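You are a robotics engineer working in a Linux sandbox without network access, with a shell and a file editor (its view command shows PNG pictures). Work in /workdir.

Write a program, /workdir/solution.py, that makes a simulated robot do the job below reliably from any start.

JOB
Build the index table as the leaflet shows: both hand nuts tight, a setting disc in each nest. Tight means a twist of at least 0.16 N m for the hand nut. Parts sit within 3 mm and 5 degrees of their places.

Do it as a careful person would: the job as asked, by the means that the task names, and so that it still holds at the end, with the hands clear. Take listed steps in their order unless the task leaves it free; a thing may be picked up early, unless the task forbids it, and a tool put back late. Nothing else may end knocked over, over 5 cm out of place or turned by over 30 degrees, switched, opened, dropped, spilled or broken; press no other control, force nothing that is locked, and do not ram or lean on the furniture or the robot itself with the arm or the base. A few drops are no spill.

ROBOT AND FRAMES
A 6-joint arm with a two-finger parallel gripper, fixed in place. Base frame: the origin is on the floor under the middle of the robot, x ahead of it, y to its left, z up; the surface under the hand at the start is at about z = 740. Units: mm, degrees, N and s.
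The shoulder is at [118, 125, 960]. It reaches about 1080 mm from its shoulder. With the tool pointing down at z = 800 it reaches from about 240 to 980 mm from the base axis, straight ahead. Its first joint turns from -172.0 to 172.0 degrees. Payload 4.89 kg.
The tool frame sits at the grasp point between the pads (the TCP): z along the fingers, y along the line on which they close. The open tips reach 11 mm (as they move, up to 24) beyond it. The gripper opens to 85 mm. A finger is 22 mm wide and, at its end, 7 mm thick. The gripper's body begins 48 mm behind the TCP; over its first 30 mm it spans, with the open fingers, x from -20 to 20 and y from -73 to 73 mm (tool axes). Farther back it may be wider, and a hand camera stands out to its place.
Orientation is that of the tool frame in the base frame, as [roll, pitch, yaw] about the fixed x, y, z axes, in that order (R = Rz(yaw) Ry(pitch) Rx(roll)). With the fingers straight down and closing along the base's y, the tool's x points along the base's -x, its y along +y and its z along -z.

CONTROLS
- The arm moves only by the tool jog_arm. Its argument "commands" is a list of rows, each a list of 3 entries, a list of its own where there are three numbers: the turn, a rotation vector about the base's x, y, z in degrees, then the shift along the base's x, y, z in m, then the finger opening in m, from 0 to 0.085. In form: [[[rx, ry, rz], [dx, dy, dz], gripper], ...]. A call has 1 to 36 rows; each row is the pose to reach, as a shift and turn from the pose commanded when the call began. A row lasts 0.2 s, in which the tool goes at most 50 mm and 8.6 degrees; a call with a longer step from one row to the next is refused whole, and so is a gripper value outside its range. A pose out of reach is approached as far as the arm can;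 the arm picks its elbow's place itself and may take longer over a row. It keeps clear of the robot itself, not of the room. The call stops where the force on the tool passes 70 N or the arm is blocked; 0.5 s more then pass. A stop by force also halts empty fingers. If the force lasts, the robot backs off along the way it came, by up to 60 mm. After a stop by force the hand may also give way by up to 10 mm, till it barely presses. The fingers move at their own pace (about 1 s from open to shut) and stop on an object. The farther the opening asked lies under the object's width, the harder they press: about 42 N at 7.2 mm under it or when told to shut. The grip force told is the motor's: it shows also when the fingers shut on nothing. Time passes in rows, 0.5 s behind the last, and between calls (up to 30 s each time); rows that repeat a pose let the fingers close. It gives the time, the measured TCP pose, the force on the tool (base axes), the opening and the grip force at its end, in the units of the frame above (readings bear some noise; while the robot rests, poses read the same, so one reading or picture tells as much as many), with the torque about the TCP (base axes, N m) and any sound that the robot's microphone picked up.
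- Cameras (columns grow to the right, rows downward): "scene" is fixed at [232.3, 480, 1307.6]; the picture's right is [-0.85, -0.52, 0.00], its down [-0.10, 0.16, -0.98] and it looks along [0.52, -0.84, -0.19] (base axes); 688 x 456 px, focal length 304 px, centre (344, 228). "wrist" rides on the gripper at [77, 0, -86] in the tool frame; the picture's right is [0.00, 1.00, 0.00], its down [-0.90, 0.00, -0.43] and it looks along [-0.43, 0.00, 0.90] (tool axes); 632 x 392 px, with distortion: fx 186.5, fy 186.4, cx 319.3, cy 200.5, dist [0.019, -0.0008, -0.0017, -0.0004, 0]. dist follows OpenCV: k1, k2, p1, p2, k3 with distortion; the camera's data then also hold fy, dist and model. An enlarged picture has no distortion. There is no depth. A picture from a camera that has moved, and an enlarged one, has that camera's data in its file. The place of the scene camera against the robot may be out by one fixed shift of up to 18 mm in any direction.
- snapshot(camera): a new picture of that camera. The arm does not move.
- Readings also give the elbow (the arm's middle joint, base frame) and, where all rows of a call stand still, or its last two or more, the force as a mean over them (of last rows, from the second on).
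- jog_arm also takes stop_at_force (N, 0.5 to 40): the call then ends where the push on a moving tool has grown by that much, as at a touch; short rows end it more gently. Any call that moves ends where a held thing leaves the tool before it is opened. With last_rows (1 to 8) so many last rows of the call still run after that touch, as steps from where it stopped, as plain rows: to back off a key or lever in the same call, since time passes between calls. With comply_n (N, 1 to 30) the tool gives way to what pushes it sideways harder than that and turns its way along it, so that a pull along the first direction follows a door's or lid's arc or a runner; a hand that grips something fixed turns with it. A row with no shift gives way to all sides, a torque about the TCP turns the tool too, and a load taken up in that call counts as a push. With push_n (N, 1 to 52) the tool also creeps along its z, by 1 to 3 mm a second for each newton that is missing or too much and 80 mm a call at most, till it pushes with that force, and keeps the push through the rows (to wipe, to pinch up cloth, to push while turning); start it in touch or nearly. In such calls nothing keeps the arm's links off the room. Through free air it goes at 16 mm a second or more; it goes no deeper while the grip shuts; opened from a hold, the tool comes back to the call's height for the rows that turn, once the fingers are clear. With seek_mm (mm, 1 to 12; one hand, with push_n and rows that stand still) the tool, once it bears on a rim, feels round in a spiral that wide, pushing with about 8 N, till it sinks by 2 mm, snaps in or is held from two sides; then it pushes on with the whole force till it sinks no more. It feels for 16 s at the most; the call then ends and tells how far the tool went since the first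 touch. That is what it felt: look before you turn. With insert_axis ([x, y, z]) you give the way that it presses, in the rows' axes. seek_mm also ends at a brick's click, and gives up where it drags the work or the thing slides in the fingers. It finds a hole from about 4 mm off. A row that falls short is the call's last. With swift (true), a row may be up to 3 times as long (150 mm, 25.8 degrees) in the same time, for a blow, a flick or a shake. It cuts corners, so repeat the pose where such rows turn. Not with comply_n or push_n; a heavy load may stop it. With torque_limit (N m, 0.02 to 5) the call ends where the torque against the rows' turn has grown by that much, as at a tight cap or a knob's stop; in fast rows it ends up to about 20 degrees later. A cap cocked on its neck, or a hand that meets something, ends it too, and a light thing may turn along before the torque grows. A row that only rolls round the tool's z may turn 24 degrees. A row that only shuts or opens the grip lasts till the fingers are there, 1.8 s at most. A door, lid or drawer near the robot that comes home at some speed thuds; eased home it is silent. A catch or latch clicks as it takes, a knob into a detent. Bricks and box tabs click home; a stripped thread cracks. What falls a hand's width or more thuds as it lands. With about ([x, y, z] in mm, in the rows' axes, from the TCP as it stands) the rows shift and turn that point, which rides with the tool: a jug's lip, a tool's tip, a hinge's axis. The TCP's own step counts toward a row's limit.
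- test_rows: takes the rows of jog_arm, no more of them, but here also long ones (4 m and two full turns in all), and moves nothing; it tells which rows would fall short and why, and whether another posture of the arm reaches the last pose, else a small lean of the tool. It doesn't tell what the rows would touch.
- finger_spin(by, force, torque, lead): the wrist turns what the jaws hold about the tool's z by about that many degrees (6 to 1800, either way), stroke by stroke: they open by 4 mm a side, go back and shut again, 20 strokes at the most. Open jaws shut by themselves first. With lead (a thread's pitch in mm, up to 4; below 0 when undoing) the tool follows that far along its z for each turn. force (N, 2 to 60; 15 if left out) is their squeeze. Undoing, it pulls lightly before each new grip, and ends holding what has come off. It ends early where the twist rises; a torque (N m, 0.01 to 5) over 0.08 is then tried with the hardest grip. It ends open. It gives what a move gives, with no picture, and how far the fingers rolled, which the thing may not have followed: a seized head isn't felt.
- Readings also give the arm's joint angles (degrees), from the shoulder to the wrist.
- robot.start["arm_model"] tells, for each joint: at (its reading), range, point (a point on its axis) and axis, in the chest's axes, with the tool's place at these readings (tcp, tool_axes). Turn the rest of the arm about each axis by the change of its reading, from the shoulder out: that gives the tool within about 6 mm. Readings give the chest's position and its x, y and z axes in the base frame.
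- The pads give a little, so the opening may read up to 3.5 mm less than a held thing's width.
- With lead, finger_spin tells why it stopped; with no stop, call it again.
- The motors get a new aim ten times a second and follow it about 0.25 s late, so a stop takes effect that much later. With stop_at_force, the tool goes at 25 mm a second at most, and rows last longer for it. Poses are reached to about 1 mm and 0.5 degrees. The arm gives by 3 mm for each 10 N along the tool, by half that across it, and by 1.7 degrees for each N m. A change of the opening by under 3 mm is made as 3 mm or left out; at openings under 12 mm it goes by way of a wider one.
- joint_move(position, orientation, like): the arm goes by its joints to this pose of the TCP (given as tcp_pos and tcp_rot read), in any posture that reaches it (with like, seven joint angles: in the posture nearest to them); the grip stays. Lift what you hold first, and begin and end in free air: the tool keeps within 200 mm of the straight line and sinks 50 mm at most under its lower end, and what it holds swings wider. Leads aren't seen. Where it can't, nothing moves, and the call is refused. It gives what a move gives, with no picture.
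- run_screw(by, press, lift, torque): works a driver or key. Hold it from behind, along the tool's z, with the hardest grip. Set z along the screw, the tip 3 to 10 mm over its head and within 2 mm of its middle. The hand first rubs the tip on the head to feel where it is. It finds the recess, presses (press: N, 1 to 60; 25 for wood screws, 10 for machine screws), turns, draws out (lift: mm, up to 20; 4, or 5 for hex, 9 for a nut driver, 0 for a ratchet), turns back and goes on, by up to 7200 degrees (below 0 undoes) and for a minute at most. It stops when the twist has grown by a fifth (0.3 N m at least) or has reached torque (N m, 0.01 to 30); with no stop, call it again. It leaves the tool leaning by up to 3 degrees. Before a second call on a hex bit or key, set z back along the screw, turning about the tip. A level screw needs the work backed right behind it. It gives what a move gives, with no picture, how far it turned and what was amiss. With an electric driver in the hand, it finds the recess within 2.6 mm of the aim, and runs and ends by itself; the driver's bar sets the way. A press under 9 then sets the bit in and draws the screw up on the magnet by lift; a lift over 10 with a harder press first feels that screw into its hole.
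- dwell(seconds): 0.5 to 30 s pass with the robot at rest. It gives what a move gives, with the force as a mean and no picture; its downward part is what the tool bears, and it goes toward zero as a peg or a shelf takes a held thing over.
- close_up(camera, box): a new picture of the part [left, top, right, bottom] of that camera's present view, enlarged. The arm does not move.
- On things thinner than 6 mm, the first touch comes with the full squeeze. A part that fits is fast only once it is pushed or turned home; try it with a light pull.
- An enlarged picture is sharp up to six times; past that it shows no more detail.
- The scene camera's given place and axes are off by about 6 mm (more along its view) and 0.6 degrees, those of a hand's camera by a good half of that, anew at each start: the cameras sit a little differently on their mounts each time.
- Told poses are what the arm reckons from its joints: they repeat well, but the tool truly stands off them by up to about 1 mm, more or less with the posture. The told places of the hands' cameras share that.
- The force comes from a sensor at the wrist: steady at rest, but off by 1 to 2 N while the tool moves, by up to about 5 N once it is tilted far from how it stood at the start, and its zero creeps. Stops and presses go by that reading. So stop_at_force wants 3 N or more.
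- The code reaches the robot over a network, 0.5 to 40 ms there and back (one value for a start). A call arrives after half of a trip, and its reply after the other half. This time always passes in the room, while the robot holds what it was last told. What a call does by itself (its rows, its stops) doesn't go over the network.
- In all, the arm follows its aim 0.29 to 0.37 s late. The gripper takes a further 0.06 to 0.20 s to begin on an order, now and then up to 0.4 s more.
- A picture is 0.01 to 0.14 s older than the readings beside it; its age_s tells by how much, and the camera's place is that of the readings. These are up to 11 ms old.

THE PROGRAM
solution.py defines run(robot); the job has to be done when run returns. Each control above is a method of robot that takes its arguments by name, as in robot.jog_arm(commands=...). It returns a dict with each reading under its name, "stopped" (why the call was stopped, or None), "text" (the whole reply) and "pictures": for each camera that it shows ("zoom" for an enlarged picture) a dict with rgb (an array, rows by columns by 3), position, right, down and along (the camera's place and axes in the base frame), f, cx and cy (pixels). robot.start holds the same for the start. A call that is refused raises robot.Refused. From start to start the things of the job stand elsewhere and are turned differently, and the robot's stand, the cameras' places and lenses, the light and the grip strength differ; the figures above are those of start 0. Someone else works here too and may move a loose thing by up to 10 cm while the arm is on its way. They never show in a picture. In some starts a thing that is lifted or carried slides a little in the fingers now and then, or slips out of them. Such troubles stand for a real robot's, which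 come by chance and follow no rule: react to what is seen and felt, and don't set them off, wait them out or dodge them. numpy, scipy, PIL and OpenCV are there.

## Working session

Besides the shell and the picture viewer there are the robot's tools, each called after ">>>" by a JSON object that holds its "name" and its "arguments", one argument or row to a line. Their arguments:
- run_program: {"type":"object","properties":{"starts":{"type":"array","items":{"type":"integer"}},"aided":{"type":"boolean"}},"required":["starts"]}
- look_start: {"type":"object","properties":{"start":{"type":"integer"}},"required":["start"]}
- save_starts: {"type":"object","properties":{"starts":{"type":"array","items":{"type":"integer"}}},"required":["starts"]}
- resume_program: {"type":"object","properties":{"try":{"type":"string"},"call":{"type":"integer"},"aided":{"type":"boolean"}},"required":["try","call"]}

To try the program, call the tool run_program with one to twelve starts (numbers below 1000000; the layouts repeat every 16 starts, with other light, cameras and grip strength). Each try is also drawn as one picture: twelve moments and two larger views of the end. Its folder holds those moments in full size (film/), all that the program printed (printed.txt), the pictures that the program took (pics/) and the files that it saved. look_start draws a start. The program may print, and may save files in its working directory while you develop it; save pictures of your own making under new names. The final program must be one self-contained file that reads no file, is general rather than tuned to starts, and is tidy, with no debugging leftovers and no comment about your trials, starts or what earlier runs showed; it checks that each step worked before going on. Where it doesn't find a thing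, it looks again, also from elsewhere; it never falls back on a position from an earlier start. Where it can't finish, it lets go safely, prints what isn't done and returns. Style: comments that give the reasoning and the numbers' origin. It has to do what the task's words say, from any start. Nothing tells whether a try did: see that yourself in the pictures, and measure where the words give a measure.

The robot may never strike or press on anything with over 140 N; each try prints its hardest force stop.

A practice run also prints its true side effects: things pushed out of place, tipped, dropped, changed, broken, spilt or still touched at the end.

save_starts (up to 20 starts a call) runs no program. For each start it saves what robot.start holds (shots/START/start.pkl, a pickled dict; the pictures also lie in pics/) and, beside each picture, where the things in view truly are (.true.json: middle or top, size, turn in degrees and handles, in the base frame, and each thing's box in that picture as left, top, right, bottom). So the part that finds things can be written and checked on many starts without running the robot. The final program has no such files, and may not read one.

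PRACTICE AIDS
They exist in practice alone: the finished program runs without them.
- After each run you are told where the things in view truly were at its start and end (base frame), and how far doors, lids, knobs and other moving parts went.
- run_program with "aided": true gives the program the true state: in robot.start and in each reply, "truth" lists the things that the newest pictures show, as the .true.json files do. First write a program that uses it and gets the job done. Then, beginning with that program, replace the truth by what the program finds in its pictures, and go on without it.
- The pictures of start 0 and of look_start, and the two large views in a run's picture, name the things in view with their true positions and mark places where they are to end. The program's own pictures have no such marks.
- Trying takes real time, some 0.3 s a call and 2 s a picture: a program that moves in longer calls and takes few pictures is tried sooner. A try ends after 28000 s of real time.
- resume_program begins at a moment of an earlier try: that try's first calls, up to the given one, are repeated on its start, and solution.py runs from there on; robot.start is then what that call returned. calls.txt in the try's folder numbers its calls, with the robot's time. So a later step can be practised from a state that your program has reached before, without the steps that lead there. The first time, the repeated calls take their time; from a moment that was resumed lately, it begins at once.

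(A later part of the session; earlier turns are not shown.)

```bash
cd /workdir; cat src/c_arm.py
```

```text
# ---------------------------------------------------------------------------- the arm

SHOULDER = np.array([60.0, 0.0, 960.0])      # where the first two joints' axes meet


class Hand(namedtuple("Hand", "tcp yaw lean")):
    """A pose of the tool with its closing line level.  `yaw` points from the TCP to the camera's side;
    at `lean` 0 the fingers point down, and a positive lean swings them towards that side."""

    @property
    def axes(self):
        x = heading(self.yaw)
        return np.c_[x, np.cross(x, UP), -UP] @ turn([0, self.lean, 0])

    def moved(self, shift=0.0, yaw=0.0):
        return Hand(self.tcp + shift, self.yaw + yaw, self.lean)

    def wrist(self):
        """The first joint's angle, the forearm's end and the way from there to the tool's axis.
        The lengths are the arm model's."""
        axes = self.axes
        point = self.tcp - 242 * axes[:, 2]
        swing = bearing(point - SHOULDER) - np.degrees(np.arcsin(134 / max(134, apart(point, SHOULDER))))
        outward = np.cross(axes[:, 2], heading(swing + 90))
        return swing, point - 100 * outward / np.linalg.norm(outward), outward

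    def posture(self):
        """First joint, distance from shoulder to wrist, and last joint."""
        swing, wrist, outward = self.wrist()
        arm = wrist - SHOULDER
        return swing, np.hypot(arm @ heading(swing), arm[2]), bearing(outward @ self.axes * [-1, 1, 1])

    def reachable(self):
        """Upper arm and forearm make 817 mm, the last joint ends at 175 degrees, and with the first one
        past -115 the arm meets the robot's body."""
        swing, stretch, twist = self.posture()
        return 300 < stretch < 806 and abs(twist) < 168 and swing > -114

    def within_reach(self):
        swing, stretch, _ = self.posture()
        return self.moved(-heading(swing) * max(0, stretch - 810))

    def turn_to(self, goal):
        """The turn in yaw to the goal that doesn't take the last joint past its ends."""
        (swing0, _, twist0), (swing1, _, twist1) = self.posture(), goal.posture()
        rough = wrap(swing1 - swing0) - (twist1 - twist0)
        return rough + wrap(goal.yaw - self.yaw - rough)

    def balls(self, opening):
        """Balls (middles, radii) that cover fingers, links, body, camera and wrist."""
        side, end = opening / 2, fingertip(opening)
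        half = [(x, side + 4, end - back, 5) for x in (-6, 6) for back in (5, 14)]
        half += [(0, side + 8, end - 30, 12), (0, side + 10, end - 48, 16), (0, side / 2 + 30, -55, 22)]
        balls = np.array([*half, *np.multiply(half, [1, -1, 1, 1]), (75, 0, -100, 32), (-45, 0, -97, 25),
                          (0, 0, -90, 40), (0, 0, -150, 45), (0, 0, -230, 60)])
        return np.vstack([self.tcp + balls[:, :3] @ self.axes.T, self.wrist()[1]]), np.r_[balls[:, 3], 55]


def facing(position, twist, lean=0.0):
    """The hand at a position with its last joint at about `twist`; 0 has the camera towards the robot."""
    return Hand(position, Hand(position, 0.0, 0.0).posture()[0] + 180 - twist, lean)


class Arm:
    """Absolute poses on top of jog_arm, whose rows count from the pose last commanded."""

    def __init__(self, robot):
        self.robot, self.reading = robot, robot.start
        self.opening = 85.0          # as commanded
        self.holding = None          # the width of what has to stay between the fingers
        self.aim, self.aim_axes = self.tcp, self.axes
        self.mount = np.zeros(8)
        self.wide = self.view(robot.start["pictures"]["wrist"])

    @property
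    def tcp(self):
        return np.array(self.reading["tcp_pos"], float)

    @property
    def axes(self):
        return Rotation.from_euler("xyz", self.reading["tcp_rot"], degrees=True).as_matrix()

    @property
    def hand(self):
        axes = self.aim_axes
        return Hand(self.aim, bearing(axes[:, 1]) + 90, np.degrees(np.arcsin(axes[2, 0])))

    @property
    def width(self):
        return self.reading["gripper_width"]

    @property
    def force(self):
        return np.array(self.reading["contact_force"], float)

    def send(self, hands, **options):
        """One call.  Returns whether it ran to its end."""
        rows = [[turn_of(h.axes @ self.aim_axes.T).tolist(), ((h.tcp - self.aim) / 1000).tolist(), self.opening / 1000]
                for h in hands]
        try:
            self.reading = self.robot.jog_arm(commands=rows, **options)
        except self.robot.Refused as refusal:
            raise Setback(f"a move was refused: {refusal}") from refusal
        last = hands[-1]
        off, turned = self.tcp - last.tcp, turn_of(self.axes @ last.axes.T)
        giving = "push_n" in options or "comply_n" in options
        stopped = bool(self.reading["stopped"]) or (np.linalg.norm(off) > 10 and not giving)       # or it fell short
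        # The commanded pose isn't told.  Each landing scatters round it by about 0.4 mm, so the
        # readings only nudge its estimate, unless the call ended somewhere else.
        wandered = stopped or "comply_n" in options or "seek_mm" in options
        trust = 1.0 if wandered or np.linalg.norm(off) > 2.5 or np.linalg.norm(turned) > 2 else 0.35
        self.aim, self.aim_axes = last.tcp + trust * off, turn(trust * turned) @ last.axes
        if "push_n" in options and not stopped:       # the arm gives by 0.3 mm for each newton
            self.aim = np.r_[(self.aim if wandered else last.tcp)[:2], self.tcp[2] - 0.3 * self.force[2]]
        if self.holding and self.width < self.holding - 6:
            self.holding = None
            raise Setback("the part left the fingers")
        return not stopped

    def follow(self, hands, step=42.0, turn_step=7.8, rest=1, **options):
        """Passes through poses whose yaws count on from the present one.  Returns False at a stop."""
        rows, last = [], self.hand
        for hand in hands:
            change = np.hypot(hand.yaw - last.yaw, hand.lean - last.lean)
            n = int(max(np.linalg.norm(hand.tcp - last.tcp) / step, change / turn_step)) + 1
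            rows += [Hand(*(a + (b - a) * k / n for a, b in zip(last, hand))) for k in range(1, n + 1)]
            last = hand
        rows += rows[-1:] * rest
        while rows:
            # A call's turns are kept under half a turn, where a rotation vector flips.
            n = next((k for k, row in enumerate(rows[:36]) if abs(row.yaw - rows[0].yaw) > 150), 36)
            if not self.send(rows[:n], **options):
                return False
            rows = rows[n:]
        return True

    def move(self, goal, **options):
        """Goes straight to a pose."""
        return self.follow([goal._replace(yaw=self.hand.yaw + self.hand.turn_to(goal))], **options)

    def roll(self, angle, step, **options):
        """Turns on the spot, for which a row may be up to 24 degrees.  Returns False at a stop."""
        calls = int(abs(angle) // 140) + 1
        return all(self.follow([self.hand.moved(yaw=angle / calls)], turn_step=step, rest=0, **options) for _ in range(calls))

    def feel(self, goal, force, **options):
        """Goes straight to a pose, slowly, until the push has grown by `force`.  Returns whether it got there."""
        return self.move(goal, step=4.5, rest=0, stop_at_force=force, **options)

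    def set_opening(self, opening):
        self.opening, self.holding = min(opening, 85.0), None
        self.send([self.hand])

    def view(self, picture):
        return View(picture, self.tcp, self.axes, self.width, self.mount)

    def enlarge(self, box):
        return self.view(self.robot.close_up(camera="wrist", box=[float(b) for b in box])["pictures"]["zoom"])

    def look_at(self, middle, radius):
        """An enlarged picture of a ball.  The camera rides on the tool, so the first picture tells where it lies."""
        wide = self.wide
        point = wide.tcp + wide.tool @ self.axes.T @ (middle - self.tcp)
        size = np.array(wide.rgb.shape[1::-1])
        half = np.minimum(max(33, radius * wide.scale(point)) * size / size[1], size / 2)     # six times at most
        centre = np.clip(wide.project(point), half, size - half)
        return self.enlarge([*centre - half, *centre + half])
```

```bash
cd /workdir; cat src/d_bench.py
```

```text
# ---------------------------------------------------------------------------- what lies where

FOUND = 0.4      # share of a thing's edges that a close picture shows at the least; a wrong place gives under 0.3
SURE = 0.6       # a share that clutter doesn't reach by chance


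class Bench:
    """Finds the things on the table and moves the hand among them."""

    def __init__(self, arm):
        self.arm = arm
        self.table = ROUGH_TABLE_Z
        self.blueness = arm.wide.table_tint()[0]            # the hand starts over the table
        self.bed = None
        self.loose, self.built = [], []
        self.bare = self.plan(arm.wide, 0).bare             # where the table has been seen
        self.ground = self.bare                             # where a part can lie
        self.room = np.full(CELLS.shape[:2], 1000.0)        # distance to unknown things such as the leaflet
        self.refuted = []                                   # sightings that a close look didn't bear out
        self.strays = []                                    # where small things lie that fit no upright part

    def plan(self, view, height):
        return Plan(view, self.table + height, self.blueness)

    def things(self, but=None):
        return [t for t in (self.bed, *self.built, *self.loose) if t and t is not but]

    def solids(self, but=None):
        return [s for t in self.things(but) for s in t.solids()]

    def cloud(self, but=None):
        return np.vstack([np.zeros((0, 3)), *[t.at(t.kind.cloud) for t in self.things(but)]])

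    def missing(self, kind):
        return sum(t.kind.name == kind.name for t in self.things()) < kind.count

    def possible(self, thing):
        """Whether a sighting keeps out of the table and all other things, whose edges and print can mimic a part."""
        points = np.vstack([thing.at(thing.kind.edges[:, :3] * [1, 1, part]) for part in (0.25, 0.5, 0.75)])
        inside = [(apart(points, np.array([x, y])) < radius - 2) & (bottom + 1 < points[:, 2]) & (points[:, 2] < top - 1)
                  for x, y, radius, bottom, top in self.solids()]
        inside.append((np.abs((points - self.bed.pose[:3]) @ attitude(self.bed.pose)) < BED_SIZE - 2).all(1))
        return self.ground[cell_of(thing.middle)] and thing.pose[2] > self.table - 5 and np.any(inside, 0).mean() < 0.25

    def floating(self, thing):
        cloud = self.cloud()
        support = cloud[apart(cloud, thing.pose) < thing.kind.radius + 5, 2].max(initial=self.table)
        return thing.pose[2] > support + 8 + thing.kind.radius * np.sin(np.radians(tilt(thing.pose)))

    def doubted(self, thing):
        return any(t.kind is thing.kind and np.linalg.norm((t.pose - thing.pose)[:3]) < 10 for t in self.refuted)

    def assembly(self):
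        """The bed with all that is built on it, as one thing."""
        bed, axes = self.bed.pose, attitude(self.bed.pose)
        parts = [Thing(t.kind, level((t.pose[:3] - bed[:3]) @ axes, t.pose[3] - bed[3])) for t in (self.bed, *self.built)]
        solids = [s for t in parts for s in t.solids()]
        return Thing(Kind("assembly", [], solids, [np.hstack(t.edges()) for t in parts], period=360), bed)

    def move_bed(self, pose):
        old = Thing(BED, self.bed.pose.copy())
        self.bed.pose[[0, 1, 3]] = pose[[0, 1, 3]]
        for thing in self.built:
            place = self.bed.at((thing.pose[:3] - old.pose[:3]) @ attitude(old.pose))
            thing.pose = level(place, thing.pose[3] + pose[3] - old.pose[3])

    # ---- looking round

    def overview(self, attempt=0):
        """Pictures of the whole table from above.  Each attempt takes them from other places."""
        arm, views = self.arm, []
        height, radius = ((450, 720), (380, 620), (380, 790))[attempt % 3]
        arm.opening = 85.0
        self.rise()
        left = list(np.arange(-86, 155, 22) + 7 * (attempt % 3))      # bearings; further right is the robot's body
        while True:
            # Each picture shows where the table goes on.  The hand stays over it, as the room is unknown.
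            spread = bearing(CELLS[self.bare & (np.linalg.norm(CELLS, axis=2) < 1100)])
            low, high = np.percentile(spread, [0.3, 99.7]) if len(spread) > 1000 else bearing(arm.tcp) + np.array([-12, 12])
            wanted = [b for b in left if low < b < high]
            if not wanted:
                return views
            b = min(wanted, key=lambda b: abs(b - bearing(arm.tcp)))
            left.remove(b)
            # The picture's long side runs outward, across the table's whole depth.
            spot = radius * heading(b) + (self.table + height) * UP
            self.travel(Hand(spot + 50 * heading(b - 90), b - 90, 0.0).within_reach(), floor=330)
            views.append(arm.enlarge([130, 0, 510, 235]))       # the part of the view above the fingers
            self.bare |= self.plan(views[-1], 0).bare

    def find_bed(self, views):
        """The bed's pose, found by its orange stripe, or None."""
        kind, found = self.assembly().kind if self.bed else BED, []
        for view in views:
            for middle, across in self.plan(view, BED_TOP).stripes():
                for yaw in (across, across + 180):
                    pose = level(middle - STRIPE_X * heading(yaw) + self.table * UP, yaw)
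                    pose = search(view, kind, pose, 6, 2, (-2, -1, 0, 1, 2))
                    found.append(fit([view], kind, pose, [10, 10, 10, 3, 0, 0], (5, 3, 2, 2)))
        pose, share = max(found, key=lambda f: f[1], default=(None, 0))
        return np.r_[pose[:2], self.table, pose[3:]] if share > 0.6 else None

    def calibrate(self, overviews):
        """The camera sits up to 10 mm off its told place.  Views of the bed from all sides tell how; the
        leaning ones tell the camera's height on the tool from the table's."""
        arm, views = self.arm, []
        for twist, height, lean in ((-150, 170, 0), (-90, 200, 22), (-30, 220, 0), (30, 170, 0), (90, 200, 22), (150, 220, 0)):
            hand = facing(self.bed.pose[:3] + height * UP, twist, lean)
            self.travel(hand.moved(-(30 - lean) * heading(hand.yaw)).within_reach(), floor=140)
            views.append(arm.look_at(self.bed.at(BED_TOP * UP), 150))
        views += [view for view in overviews if view.sees(self.bed.edges()[0]).mean() > 0.7]
        x, share = fit(views, BED, np.r_[self.bed.pose, arm.mount], [20, 20, 10, 5, 0, 0, 6, 6, 8, 1, 1, 1, 0.5, 0.5],
                       (10, 8, 6, 4, 3, 2, 1.2, 0.8, 0.8))
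        if share > 0.65:
            self.bed.pose, arm.mount, self.table = x[:6], x[6:], x[2]
        return share > 0.65

    def take_stock(self, views):
        """Lists the loose parts that the pictures show."""
        sightings, self.loose, self.bare = [], [], np.zeros_like(self.bare)
        for view in views:
            view.remount(self.arm.mount)
            plan = self.plan(view, 8)
            self.bare |= plan.bare
            for middle, radius in plan.blobs():
                for kind in PARTS:
                    if kind.blob[0] < radius < kind.blob[1]:
                        pose, share = locate(view, kind, level(middle + self.table * UP), 8 + kind.radius / 6)
                        thing = Thing(kind, pose)
                        # Print on the leaflet or on a carton has no bare table round it.
                        around = plan.bare[cell_of(thing.at(arc(kind.radius + 20, 0, 36)[:, :3]))].mean()
                        sightings.append((share - 8 * colour_miss(view, thing, plan.table_tint) - max(0, 0.35 - around), thing))
        # What several pictures agree on comes first.
        sightings = [(score, thing) for score, thing in sightings if score > (SURE if self.doubted(thing) else 0.33)]
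        votes = [sum(s for s, t in sightings if t.kind is thing.kind and apart(t.pose, thing.pose) < 8) + score
                 for score, thing in sightings]
        for k in np.argsort(votes)[::-1]:
            thing = sightings[k][1]
            if self.missing(thing.kind) and all(apart(t.pose, thing.pose) > 22 for t in self.loose + self.built):
                self.loose.append(thing)
        self.map_table()

    def map_table(self):
        """Whatever covers the table and isn't a known thing is an obstacle if it is large, else a stray."""
        known, table = np.zeros((2, *self.bare.shape), np.uint8)
        known[cell_of(self.cloud())] = 1
        known = cv2.dilate(known, np.ones((11, 11))) > 0      # with their sides and shadows
        # Only the largest area counts, as a patch of the floor can look like the table.
        _, labels, stats, _ = cv2.connectedComponentsWithStats(np.uint8(self.bare | known))
        cv2.fillConvexPoly(table, cv2.convexHull(cv2.findNonZero(np.uint8(labels == 1 + stats[1:, 4].argmax()))), 1)
        self.bare = (self.bare | known) & (table > 0)
        covered = np.uint8(table & ~self.bare)
        unknown = covered & cv2.dilate(cv2.erode(covered, np.ones((21, 21))), np.ones((41, 41)))     # over 50 mm wide
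        self.ground, self.room = table > unknown, depth_within(unknown == 0) - depth_within(unknown)
        small = cv2.morphologyEx(covered - unknown, cv2.MORPH_OPEN, np.ones((3, 3)))
        _, labels, stats, _ = cv2.connectedComponentsWithStats(small)
        spots = [CELLS[labels == k].mean(0) for k in np.flatnonzero(np.abs(stats[:, 4] * CELL ** 2 - 2100) < 2000)]
        self.strays = [spot for spot in spots if self.bare[cell_of(spot + arc(45, 0, 36)[:, :3])].mean() > 0.6]

    def upright_guesses(self, views, kind, middle, seat):
        """The places at any height, and one over the seat, where a part's round edges show in all views."""
        heights = np.arange(0, 100, 3)[:, None] * UP
        edges = Thing(kind, level(middle)).edges(slice(kind.n_centred))
        for shifts, n in (((grid(140, 2.5) + heights[:, None]).reshape(-1, 3), 10),
                          (heights + np.r_[seat[:2] - middle[:2], 0], 1)):
            scores = sum(view.match(*edges, shifts, 2.5, ()) for view in views)
            for thing in self.things():
                if thing.kind is kind:
                    scores[np.linalg.norm(middle + shifts - thing.pose[:3], axis=1) < 9] = -9
            for k in peaks(scores, shifts, n, 10):
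                for way_up in filter(None, (kind, kind.reverse)):
                    yield way_up, search(views[1], way_up, level(middle + shifts[k]), 2.4, 1.2)

    def fallen_guesses(self, views, kind, middle, table_tint):
        """The best places of a part on its side, resting on whatever is under it, and all directions at a stray."""
        relief, cloud = np.zeros(CELLS.shape[:2], np.float32), self.cloud()
        np.maximum.at(relief, cell_of(cloud), cloud[:, 2] - self.table)
        shifts, yaws = grid(140, 2.5), np.arange(0, kind.period, 12)
        shifts[:, 2] = cv2.dilate(relief, np.ones((3, 3)))[cell_of(middle + shifts)]
        # Two arcs are easily mimicked by other things' edges, so the colour counts here already.
        scores = np.array([sum(view.match(*thing.edges(), shifts, 2.5, ()) for view in views)
                           - 8 * reduce(np.minimum, [colour_miss(view, thing, table_tint, shifts) for view in views])
                           for thing in (Thing(kind, level(middle, yaw)) for yaw in yaws)])
        for k in peaks(scores.max(0), shifts, 12, 10):
            yield kind, level(middle + shifts[k], yaws[scores[:, k].argmax()])
        for stray in self.strays:
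            near = apart(middle + shifts, stray) < 16
            if near.any():
                for yaw, k in zip(yaws, scores[:, near].argmax(1)):
                    yield kind, level(middle + shifts[near][k], yaw)

    def leaning_guesses(self, views, kind, middle):
        """The best poses of a part at several tilts.  It may lean on the bed, and a nut on its own boss, by 49 degrees."""
        shifts = (grid(12.5, 2.5) + np.arange(-7.5, 8, 2.5)[:, None, None] * UP).reshape(-1, 3)
        for angle in (16, 27, 38, 49):
            found = []
            for slant, yaw in product(angle * heading(np.arange(0, 360, 20)), range(0, kind.period or 1, 15)):
                thing = Thing(kind, np.r_[0, 0, 0, yaw, slant[:2]])
                thing.pose[:3] = middle - thing.middle
                scores = sum(view.match(*thing.edges(), shifts, 2.5, ()) for view in views)
                found.append((scores.max(), thing.pose + level(shifts[scores.argmax()])))
            for _, pose in sorted(found, key=lambda f: -f[0])[:3]:
                yield kind, pose

    def sightings(self, views, guesses, table_tint):
        """Fits each guess to pictures from several sides, and gives it a score."""
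        solids = self.solids()
        for kind, guess in guesses:
            for slant in (0, 15):
                spread = [5, 5, 5, 5 * bool(kind.period), slant, slant]
                pose, share = fit(views, kind, guess, spread, (3, 3, 2, 2, 1.2, 0.8, 0.5, 0.35, 0.35), solids)
                thing = Thing(kind, pose)
                # A tilt or the plain underside lets the edges settle on wrong ones, so these have to fit clearly better.
                score = share - 0.12 * bool(tilt(pose)) - 0.15 * bool(kind.turned and kind.turned.turned)
                score -= 0.2 * (self.doubted(thing) or self.floating(thing))
                # Seen edge on, a face fits any straight line.
                sights = np.array([view.eye - thing.middle for view in views])
                if self.possible(thing) and (sights @ attitude(pose)[:, 2] > 0.6 * np.linalg.norm(sights, axis=1)).any():
                    yield score - 8 * min(colour_miss(view, thing, table_tint) for view in views), thing

    def identify(self, views, kind, middle, seat, table_tint):
        """The best score and sighting of a part, however it lies."""
        guesses = list(self.upright_guesses(views, kind, middle, seat))
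        if kind.on_side:
            guesses += self.fallen_guesses(views, kind.on_side, middle, table_tint)
        found = sorted(self.sightings(views, guesses, table_tint), key=lambda f: -f[0])
        if kind.on_side and found and found[0][0] < SURE:
            # A leaning part fits none of these well, but it lies at a stray or at one of the better ones.
            middles, scores = np.array([thing.middle for _, thing in found]), np.array([score for score, _ in found])
            middles = [*middles[list(peaks(scores, middles, 2, 12))],
                       *[stray + (self.table + 16) * UP for stray in self.strays if apart(stray, middle) < 50]]
            guesses = [guess for spot in middles for way_up in filter(None, (kind, kind.reverse))
                       for guess in self.leaning_guesses(views, way_up, spot)]
            found += self.sightings(views, guesses, table_tint)
        return max(found, key=lambda f: f[0], default=(0, None))

    def hunt(self, kind, places, seat, least):
        """Looks from three sides for a part that has fallen: it may lie any way up and on other things."""
        arm, best = self.arm, (least, None)
        for k, place in enumerate(places):
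            if best[0] > SURE or any(apart(place, other) < 40 for other in places[:k]):
                continue
            middle, views = np.r_[place[:2], self.table], []
            for twist in (-100, 0, 100):
                hand = facing(middle + 190 * UP, twist)
                self.travel(self.vantage(hand.moved(-15 * heading(hand.yaw))), floor=140)
                views.append(arm.look_at(middle + 40 * UP, 140))
            table_tint = arm.enlarge([130, 0, 510, 235]).table_tint(self.blueness)
            best = max(best, self.identify(views, kind, middle, seat, table_tint), key=lambda f: f[0])
        if best[1]:
            best[1].pose[2] = max(best[1].pose[2], self.table)
            self.loose.append(best[1])
            self.map_table()

    def begin(self):
        """Finds the bed and all parts; one that isn't found would be an unknown obstacle, too."""
        views, calibrated = [], False
        for attempt in range(3):
            try:
                views += self.overview(attempt)
                if not calibrated:
                    pose = self.find_bed(views)
                    self.bed = None if pose is None else Thing(BED, pose)
                    calibrated = self.bed and self.calibrate(views)
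            except Setback as setback:
                print(f"looking round: {setback}")
            if calibrated:
                self.take_stock(views)
                if not any(map(self.missing, PARTS)):
                    break
        if not calibrated:
            raise GiveUp("the bed plate wasn't found")

    def look_again(self, kind, last_seen, seat):
        """Looks round afresh, until all parts of a kind are accounted for."""
        for attempt in range(3):
            views = self.overview(attempt)
            pose = self.find_bed(views)
            if pose is not None and (apart(pose, self.bed.pose) > 3 or abs(wrap(pose[3] - self.bed.pose[3])) > 2):
                self.move_bed(pose)
            self.take_stock(views)
            if self.missing(kind):
                # A part close against the bed doesn't show as a stray, so later rounds take in its ends and sides.
                near = [[last_seen, seat], *([self.bed.at(way * side) for way in (1, -1)]
                                             for side in np.array([[150, 0, 0], [0, 90, 0]]))][attempt]
                places = sorted([*near, *self.strays], key=lambda p: apart(p, last_seen))[:5]
                self.hunt(kind, places, seat, FOUND + 0.04 * (2 - attempt))      # clutter reaches 0.45 now and then
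            if not self.missing(kind):
                return

    def free_spot(self, thing, space):
        """The nearest bare spot where a part can be gripped from straight above, with `space` round it if it can be."""
        taken = ~cv2.morphologyEx(np.uint8(self.bare), cv2.MORPH_CLOSE, np.ones((5, 5))).astype(bool)
        taken[cell_of(self.cloud(but=thing))] = True
        margin = np.minimum(depth_within(~taken), self.room - 30) - thing.kind.radius
        # Upright, the hand reaches 900 mm from the first joint with room to hover.
        usable = (margin > 10) & (np.abs(apart(CELLS, SHOULDER) - 665) < 215)
        if not usable.any():
            raise GiveUp(f"no free spot for the {thing.kind.name}")
        cost = apart(CELLS, thing.pose) + 10 * np.maximum(0, space - margin)
        return CELLS[usable][cost[usable].argmin()] + self.table * UP

    # ---- moving about

    def leeway(self, middles, radii):
        """How far some balls keep from the unknown things, whose height isn't known either."""
        return (self.room[cell_of(middles)] - radii).min()

    def clearances(self, hand, opening, cloud):
        """How far the hand keeps from the unknown things and from the known ones."""
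        middles, radii = hand.balls(opening)
        cloud = cloud[apart(cloud, hand.tcp) < 320]
        above = np.maximum(0, middles[:, None, 2] - cloud[:, 2])
        gaps = np.hypot(apart(middles[:, None], cloud), above).min(1, initial=1000) - radii
        return self.leeway(middles, radii), gaps.min()

    def vantage(self, hand):
        """A pose to look from, drawn towards the robot as far as its reach and the unknown things demand."""
        for _ in range(12):
            if hand.reachable() and self.leeway(*hand.balls(85)) > 10:
                break
            hand = hand.moved(-15 * heading(bearing(hand.tcp)))
        return hand.within_reach()

    def rise(self):
        """Straight up till the fingers are above all parts."""
        hand = self.arm.hand
        if hand.tcp[2] < self.table + 170:
            self.arm.move(hand.moved((self.table + 170 - hand.tcp[2]) * UP).within_reach(), rest=0)

    def travel(self, goal, grip=None, floor=55.0):
        """Goes to a pose round the unknown things and just over the known ones, at least `floor` over the table."""
        start, opening = self.arm.hand, self.arm.width if grip else max(self.arm.width, self.arm.opening)
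        total = start.turn_to(goal)
        inward = -heading(bearing(start.tcp + goal.tcp))

        def route(detour):
            n = int(max((apart(start.tcp, goal.tcp) + 2 * detour) / 20, np.hypot(total, goal.lean - start.lean) / 7.6)) + 1
            return [Hand(start.tcp + t * (goal.tcp - start.tcp) + 4 * t * (1 - t) * detour * inward,
                         start.yaw + t * total, start.lean + t * (goal.lean - start.lean)) for t in np.linspace(0, 1, n + 1)]

        def outline(hand):
            """Middles, radii and lowest heights of all that moves."""
            middles, radii = hand.balls(opening)
            lows = middles[:, 2] - radii
            if not grip:
                return middles, radii, lows
            foot = grip.foot(hand)
            return np.vstack([middles, foot]), np.r_[radii, grip.thing.kind.radius], np.r_[lows, foot[2]]

        def cost(detour):
            gaps = [self.leeway(*outline(hand)[:2]) for hand in route(detour)]
            return detour + 30 * max(0, min(20, gaps[0], gaps[-1]) - min(gaps))

        hands = route(min((0, 40, 80, 130, 200), key=cost))
        cloud, heights = self.cloud(but=grip and grip.thing), []
        for hand in hands:
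            middles, radii, lows = outline(hand)
            near = cloud[apart(cloud, hand.tcp) < 320]
            under = np.where(apart(middles[:, None], near) < radii[:, None] + 25, near[:, 2] + 12, 0)
            heights.append(hand.tcp[2] + (under.max(1, initial=self.table + floor) - lows).max())
        heights[0], heights[-1] = max(heights[0], start.tcp[2]), max(heights[-1], goal.tcp[2])
        # Ramps of 30 mm a stage, since the arm cuts corners.  It doesn't dip between two high stretches.
        stage = np.arange(len(hands))
        heights = (np.array(heights) - 30 * np.abs(stage[:, None] - stage)).max(1)
        heights = np.minimum(np.maximum.accumulate(heights), np.maximum.accumulate(heights[::-1])[::-1])
        hands = [h.moved((z - h.tcp[2]) * UP).within_reach() for h, z in zip(hands, heights)]
        if abs(total) < 3.8 * len(hands) and not grip:
            hands = hands[:-1:2] + hands[-1:]
        if not self.arm.follow([*hands, goal._replace(yaw=start.yaw + total)], rest=2):
            raise Setback("the arm was stopped on its way")
        if np.linalg.norm(self.arm.force) > 12:
            raise Setback("the hand met something on its way")
```

```bash
cd /workdir; sed -n 1,330p src/e_job.py
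```

```text
# ---------------------------------------------------------------------------- the steps

HOVER = 55.0          # the TCP's height over a thing's top for a close picture
PALM = 48.0           # the gripper's body begins this far behind the TCP
BACK, FORTH = -38, 54  # leans, a quarter turn apart, at which camera and gripper stay clear of the table
TIGHT = 0.225         # the 0.16 N m asked for, plus the thread's own friction and the sensor's noise

# `seat` gives the part's pose at the end; the top of what it goes onto stands `entry` higher.
Step = namedtuple("Step", "name kind seat entry")


@dataclass
class Grip:
    """How a thing lies in the hand."""
    thing: Thing
    offset: np.ndarray      # its foot in the tool frame
    spin: float             # its yaw less the hand's
    lean: float             # the hand's lean at which it is level

    def foot(self, hand):
        return hand.tcp + hand.axes @ self.offset

    def hand_at(self, foot, yaw):
        hand = Hand(foot, yaw, self.lean)
        return hand.moved(-hand.axes @ self.offset)


def planned_grip(thing, yaw, lean):
    kind = thing.kind
    if lean == 0:
        return Grip(thing, (kind.tips + fingertip(kind.width)) * UP, thing.pose[3] - yaw, 0.0)
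    # Leaning, the tips' lower corner goes deepest; the pads touch the part 6 mm along the tips from it.
    tips = (kind.tips if kind.width < kind.radius or kind is NUT else 2.5) + 6 * np.sin(np.radians(lean))
    offset = np.array([-5, 0, fingertip(kind.width)]) - tips * Hand(None, yaw, lean).axes[2]
    return Grip(thing, offset, thing.pose[3] - yaw, lean)


def fallen(thing):
    """Whether a part has to be turned in the hand.  The wheels are too wide to lean by much."""
    return bool(thing.kind.turned or (thing.kind.on_side and tilt(thing.pose) > 12))


def jaws(kind, play):
    return min(85.0, kind.width + play)


class Job:
    def __init__(self, robot):
        self.arm = Arm(robot)
        self.bench = Bench(self.arm)
        self.grip = None
        self.done = {}          # the part of each step that has been done
        self.shunned = []       # hand yaws at which the present part couldn't be gripped

    def built(self, kind):
        return next(t for t in self.bench.built if t.kind is kind)

    def look_at(self, thing, margin):
        kind = thing.kind
        return self.arm.look_at(thing.at(0.6 * kind.height * UP), max(kind.radius, kind.height / 2 + 10) + margin)

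    def held(self):
        """The held thing, with its pose as the arm's reading and the grip tell it."""
        grip, axes = self.grip, self.arm.axes
        turned = axes @ Hand(None, -grip.spin, grip.lean).axes.T
        yaw = bearing(turned[:, 0])
        grip.thing.pose = np.r_[self.arm.tcp + axes @ grip.offset, yaw, turn_of(turned @ turn(-yaw * UP))[:2]]
        return grip.thing

    def note_grip(self, thing, pose):
        axes = self.arm.axes
        lean = np.degrees(np.arcsin(attitude(pose)[:, 2] @ axes[:, 0]))
        offset = (pose[:3] - self.arm.tcp) @ axes * [1, 0, 1]       # the fingers centre it
        self.grip = Grip(thing, offset, pose[3] - bearing(axes[:, 1]) - 90, lean)

    # ---- choosing how to hold a part

    def unease(self, hand, opening, cloud):
        """What speaks against a pose: little clearance above all, then a wound-up wrist."""
        if not hand.reachable():
            return np.inf
        gaps = self.bench.clearances(hand, opening, cloud)
        return sum(max(0, 25 - gap) + 5 * max(0, 6 - gap) for gap in gaps) + abs(hand.posture()[2]) / 40

    def placing(self, grip, seat, cloud):
        """The best hand yaw to set a part down with, and what speaks against it."""
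        kind = grip.thing.kind
        period = kind.period if kind.period > 45 else 15        # nuts and round parts may sit at any yaw
        yaws = seat[3] - grip.spin + np.arange(0, 360, period)
        hands = [grip.hand_at(seat[:3], yaw) for yaw in yaws]
        costs = np.array([self.unease(hand, jaws(kind, 12), cloud) for hand in hands])
        if kind in (DRIVER, PULLEY):        # the camera has to see the driver's nose
            costs += np.abs(wrap(yaws - seat[3])) / 10
        if kind is PULLEY:                  # the wrist needs a quarter turn in hand
            costs += [max(0, abs(hand.posture()[2]) - 110) / 2 for hand in hands]
        return yaws[costs.argmin()], costs.min()

    def choose_grip(self, thing, seat):
        """The best grip that the arm reaches, upright if it can be.  Returns the hand's yaw and the grip."""
        kind, cloud = thing.kind, self.bench.cloud(but=thing)
        # The pads lie best on two lobes of a nut.
        yaws = thing.pose[3] + 22.5 + np.arange(0, 360, 45 if kind is NUT else 7.5)
        for lean in (0, *range(10, 51, 5)):
            options = []
            for yaw in yaws:
                grip = planned_grip(thing, yaw, lean)
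                hand = grip.hand_at(thing.pose[:3], yaw)
                if hand.moved((HOVER + 15) * UP).reachable():
                    cost = self.unease(hand, jaws(kind, 18), cloud) + abs(self.arm.hand.turn_to(hand)) / 200
                    cost += sum(max(0, 40 - abs(wrap(yaw - other, 180))) for other in self.shunned)
                    if kind.period > 45 and lean == 0:
                        cost += self.placing(grip, seat, cloud)[1]
                    options.append((cost, yaw, grip))
            cost, yaw, grip = min(options, key=lambda o: o[0], default=(np.inf, 0, None))
            if cost < np.inf:
                return yaw, grip
        self.bench.refuted.append(thing)
        raise Setback(f"the {kind.name} lies out of reach")

    # ---- picking up and setting down

    def sight(self, thing, reach, yaws=None):
        """Measures a loose part from where the hand is, and sees which way up it lies."""
        view, solids = self.look_at(thing, reach + 5), self.bench.solids(but=thing)
        pose, share = locate(view, thing.kind, thing.pose, reach, yaws, solids)
        kind, other = thing.kind, thing.kind.reverse
        if other:
            other_pose, other_share = locate(view, other, thing.pose, reach, yaws, solids)
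            if other_share > max(share + 0.1, SURE):
                kind, pose, share = other, other_pose, other_share
        if share < FOUND:
            self.bench.refuted.append(thing)
            raise Setback(f"the {kind.name} isn't where it was")
        thing.kind, thing.pose = kind, pose

    def reach_for(self, hand):
        if not self.arm.feel(hand, 7):
            self.shunned.append(hand.yaw)
            raise Setback("the fingers met something on the way down")

    def grasp(self, width):
        arm = self.arm
        arm.set_opening(0.0)
        if abs(arm.width - width) > 3.5:
            self.shunned.append(arm.hand.yaw)
            raise Setback("the grip failed")
        arm.holding = width

    def pick(self, thing, seat):
        arm, bench, kind = self.arm, self.bench, thing.kind
        yaw, grip = self.choose_grip(thing, seat)
        arm.opening = 85.0
        hand = grip.hand_at(thing.pose[:3], yaw)
        bench.travel(hand.moved((thing.pose[2] + kind.height + HOVER - hand.tcp[2]) * UP), floor=40)
        self.sight(thing, 15)
        if thing.kind is not kind:
            self.stand_up(thing)
            raise Setback(f"the {kind.name} lay upside down")
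        pose = thing.pose
        if kind.period:
            yaw += wrap(pose[3] - grip.spin - yaw, kind.period)
        hand = grip.hand_at(pose[:3], yaw)
        arm.opening = jaws(kind, 18)
        arm.move(hand.moved((kind.height - kind.tips + 12) * UP), step=15, rest=2)
        self.reach_for(hand)
        thing.pose, share = locate(self.look_at(thing, 8), kind, pose, 4, [0], bench.solids(but=thing))
        if share < FOUND or apart(pose, thing.pose) > 3:
            self.shunned.append(yaw)
            raise Setback(f"the {kind.name} isn't between the fingers")
        self.grasp(kind.width)
        self.note_grip(thing, thing.pose)

    def turning_grips(self, thing):
        """The ways to grip a fallen part: the hand, the width, and the part's kind and grip when it is set down."""
        kind, after = thing.kind, thing.kind.turned or thing.kind
        if after is kind:       # leaning
            spin, half = bearing(attitude(thing.pose)[:, 2]) - thing.pose[3], tilt(thing.pose) / 2
            ways = [(spin, -half, half), (spin + 180, half, -half)]
        elif after.turned:      # upside down
            ways = [(spin, BACK, FORTH) for spin in np.arange(22.5, 360, 45)]
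        else:
            ways = [(spin + half, *leans) for spin in range(0, 360, kind.period)
                    for half, leans in ((0, (BACK, FORTH)), (180, (FORTH, BACK)))]
            # Where neither is within reach, it is taken by its faces and first laid elsewhere.
            ways += [(spin, lean, lean) for spin in (90, 270) for lean in (0, 25, 50)]
        for spin, lean, last in ways:
            then, width = (kind, after.height) if lean == last else (after, kind.width)
            # The part's middle lies near the corner of the pads that is lowest while the part is flat.
            pad = np.array([-5 * np.sign(lean if after.turned else last), 0, fingertip(width) - 3])
            hand = Hand(thing.middle, thing.pose[3] + spin, lean)
            tcp = hand.tcp - hand.axes @ pad
            corner = min((tcp + hand.axes @ [x, 0, fingertip(width)])[2] for x in (-11, 11))
            tcp[2] += max(0, self.bench.table + 2.5 - corner)
            foot = (hand.tcp - tcp) @ hand.axes - then.height / 2 * hand._replace(lean=last).axes[2]
            yield hand._replace(tcp=tcp), width, then, Grip(thing, foot, -spin * (lean == last), last)

    def best_turn(self, thing, cloud):
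        """What speaks against the best of the turning grips, and that grip."""
        return min(((self.unease(hand, width + 16, cloud) + self.unease(hand.moved(45 * UP), width + 16, cloud)
                     + 100 * (hand.lean == grip.lean), hand, width, then, grip)
                    for hand, width, then, grip in self.turning_grips(thing)), key=lambda o: o[0])

    def turn_over(self, thing):
        """The hand takes a fallen part leaning one way, and sets it down leaning the other."""
        arm = self.arm
        cost, hand, width, then, grip = self.best_turn(thing, self.bench.cloud(but=thing))
        if cost == np.inf:
            raise Setback(f"the {then.name} lies out of reach")
        arm.opening = width + 16
        self.bench.travel(hand.moved(45 * UP))
        self.reach_for(hand)
        self.grasp(width)
        thing.kind, self.grip = then, grip
        arm.move(hand.moved(45 * UP))
        self.set_down(space=100)
        arm.move(arm.hand.moved(45 * UP), step=15)

    def stand_up(self, thing):
        """Stands a part up if it has fallen over, by a quarter turn at a time."""
        for _ in range(5):
            if fallen(thing):
                # Seen along its axis, a part on its side shows its place best.
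                top = thing.pose[3] if thing.kind.turned else bearing(attitude(thing.pose)[:, 2])
                hand = Hand(thing.pose[:3] + (thing.kind.height + HOVER) * UP, top, 0.0)
                self.arm.opening = 85.0
                self.bench.travel(self.bench.vantage(hand.moved(yaw=180 * (abs(hand.posture()[2]) > 150))), floor=60)
                self.sight(thing, 20, np.arange(-24, 25, 3))
            if not fallen(thing):
                return
            self.turn_over(thing)
        raise Setback(f"the {thing.kind.name} couldn't be stood up")

    def carry(self, foot, yaw):
        floor = 10 + max(t.kind.height for t in self.bench.loose)     # any of them may have been moved into the way
        self.bench.travel(self.grip.hand_at(foot, yaw), self.grip, floor)

    def withdraw(self, step):
        """Draws the held part straight up if it is on its post or peg.  Returns whether it came free."""
        seat, pose = step.seat(), self.held().pose
        rise = seat[2] + step.entry + 5 - pose[2]
        return apart(pose, seat) > 8 or rise < 1 or self.arm.feel(self.arm.hand.moved(rise * UP), 15)

    def take(self, thing, step):
        self.pick(thing, step.seat())
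        if not self.withdraw(step):
            raise Setback(f"the {step.kind.name} is stuck on its post")

    def release(self):
        thing, self.grip = self.held(), None
        self.arm.set_opening(jaws(thing.kind, 12))
        return thing

    def set_down(self, space=40):
        """Sets the held part on the table, where it can be gripped again."""
        arm, bench, grip, kind = self.arm, self.bench, self.grip, self.grip.thing.kind
        grip.lean = np.clip(grip.lean, BACK, FORTH)
        cloud = bench.cloud(but=grip.thing)

        def cost(yaw):
            hand = grip.hand_at(spot, yaw)
            ahead = self.best_turn(Thing(kind, level(spot, yaw + grip.spin)), cloud)[0] if kind.turned else 0
            return self.unease(hand, jaws(kind, 12), cloud) + abs(arm.hand.turn_to(hand)) / 10 + min(ahead, 200)

        for _ in range(4):
            spot = bench.free_spot(self.held(), space)
            yaw = min(arm.hand.yaw + np.arange(-180, 180, 15), key=cost)
            self.carry(spot + (DRIVER.height + 5) * UP, yaw)
            arm.feel(grip.hand_at(spot - 3 * UP, yaw), 5)
            if self.held().pose[2] < spot[2] + 6:
                break
            bench.bare[apart(CELLS, spot) < 70] = False       # something has been moved there
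        thing = self.release()
        thing.pose = level(np.r_[thing.pose[:2], spot[2]], thing.pose[3])

    def put_right(self, thing, step):
        """Brings a part that has fallen over, or onto something else, upright onto the table."""
        self.stand_up(thing)
        if tilt(thing.pose) > 3 or (thing.pose[2] > self.bench.table + 3 and apart(thing.pose, step.seat()) > 3):
            self.take(thing, step)
            self.set_down()

    # ---- putting on

    def check_work(self):
        """Measures the bed anew, as tightening a nut or someone else may have moved it."""
        work, hiding = self.bench.assembly(), self.held().solids()
        view = self.arm.look_at(work.at(30 * UP), 150)
        seen = view.sees(work.edges()[0], [*hiding, *work.solids()])
        if seen.sum() < 30:       # a held wheel can hide nearly all of it
            return
        visible = Kind("assembly", [], work.kind.solids, [work.kind.edges[seen]], period=360)
        pose, share = fit([view], visible, work.pose, [3, 3, 0, 1, 0, 0], (3, 2, 1.2, 0.8, 0.8), hiding)
        if share < 0.3:
            raise Setback("the bed isn't where it was")
        # One picture is good to about 1 mm, so a shift as small as that is only partly believed.
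        belief = 1.0 if apart(pose, work.pose) > 2 else 0.35 * (seen.sum() > 100)
        self.bench.move_bed(work.pose + belief * (pose - work.pose))

    def check_grip(self):
        """Measures the held part, which may have slid in the fingers."""
        thing = self.held()
        kind, view, yaws = thing.kind, self.look_at(thing, 12), np.arange(-14, 15, 2)
        pose, share = locate(view, kind, thing.pose, 4, yaws)
        free, _ = refine([view], kind, pose)
        # One picture tells the height less well than the grip did, so only a clear change is believed.
        askew = False
        if share < 0.55 or apart(pose, thing.pose) > 1.5 or abs(free[2] - pose[2]) > 1.3 or tilt(free - pose) > 1.5:
            tries = [locate(view, kind, thing.pose + level(drop * UP), 10, yaws) for drop in np.arange(-12, 5, 1.5)]
            pose, share = max((refine([view], kind, pose) for pose, _ in tries), key=lambda f: f[1])
            askew = tilt(pose - thing.pose) > 2.5
            pose, share = locate(view, kind, np.r_[pose[:4], thing.pose[4:]], 1, [0])
        if askew or share < FOUND + 0.1:
            raise Setback(f"the {kind.name} lies askew in the fingers")
        self.note_grip(thing, pose)

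    def lower(self, height):
        """Lowers the held part to 2.5 mm under a height, or until it bears, giving way sideways to the post.
        Returns how far above that height its foot is."""
        self.arm.feel(self.arm.hand.moved((height - 2.5 - self.held().pose[2]) * UP), 7, comply_n=2.5)
        return self.held().pose[2] - height

    def thread_on(self, seat, entry, yaw, rest):
        """Lowers the held part to `rest` over its seat, and returns how far above the seat it came to bear.
        Where it catches on a rim, a post's tip or its shoulder, the hand feels round for the way in."""
        arm = self.arm
        arm.move(self.grip.hand_at(seat[:3] + (entry + 3) * UP, yaw), step=15)
        gap = self.lower(seat[2] + rest) + rest
        for _ in range(4):
            if gap < min(entry - 2, 12):        # squares, the lock disc and threads stop a part 7 to 10 mm short
                return gap
```

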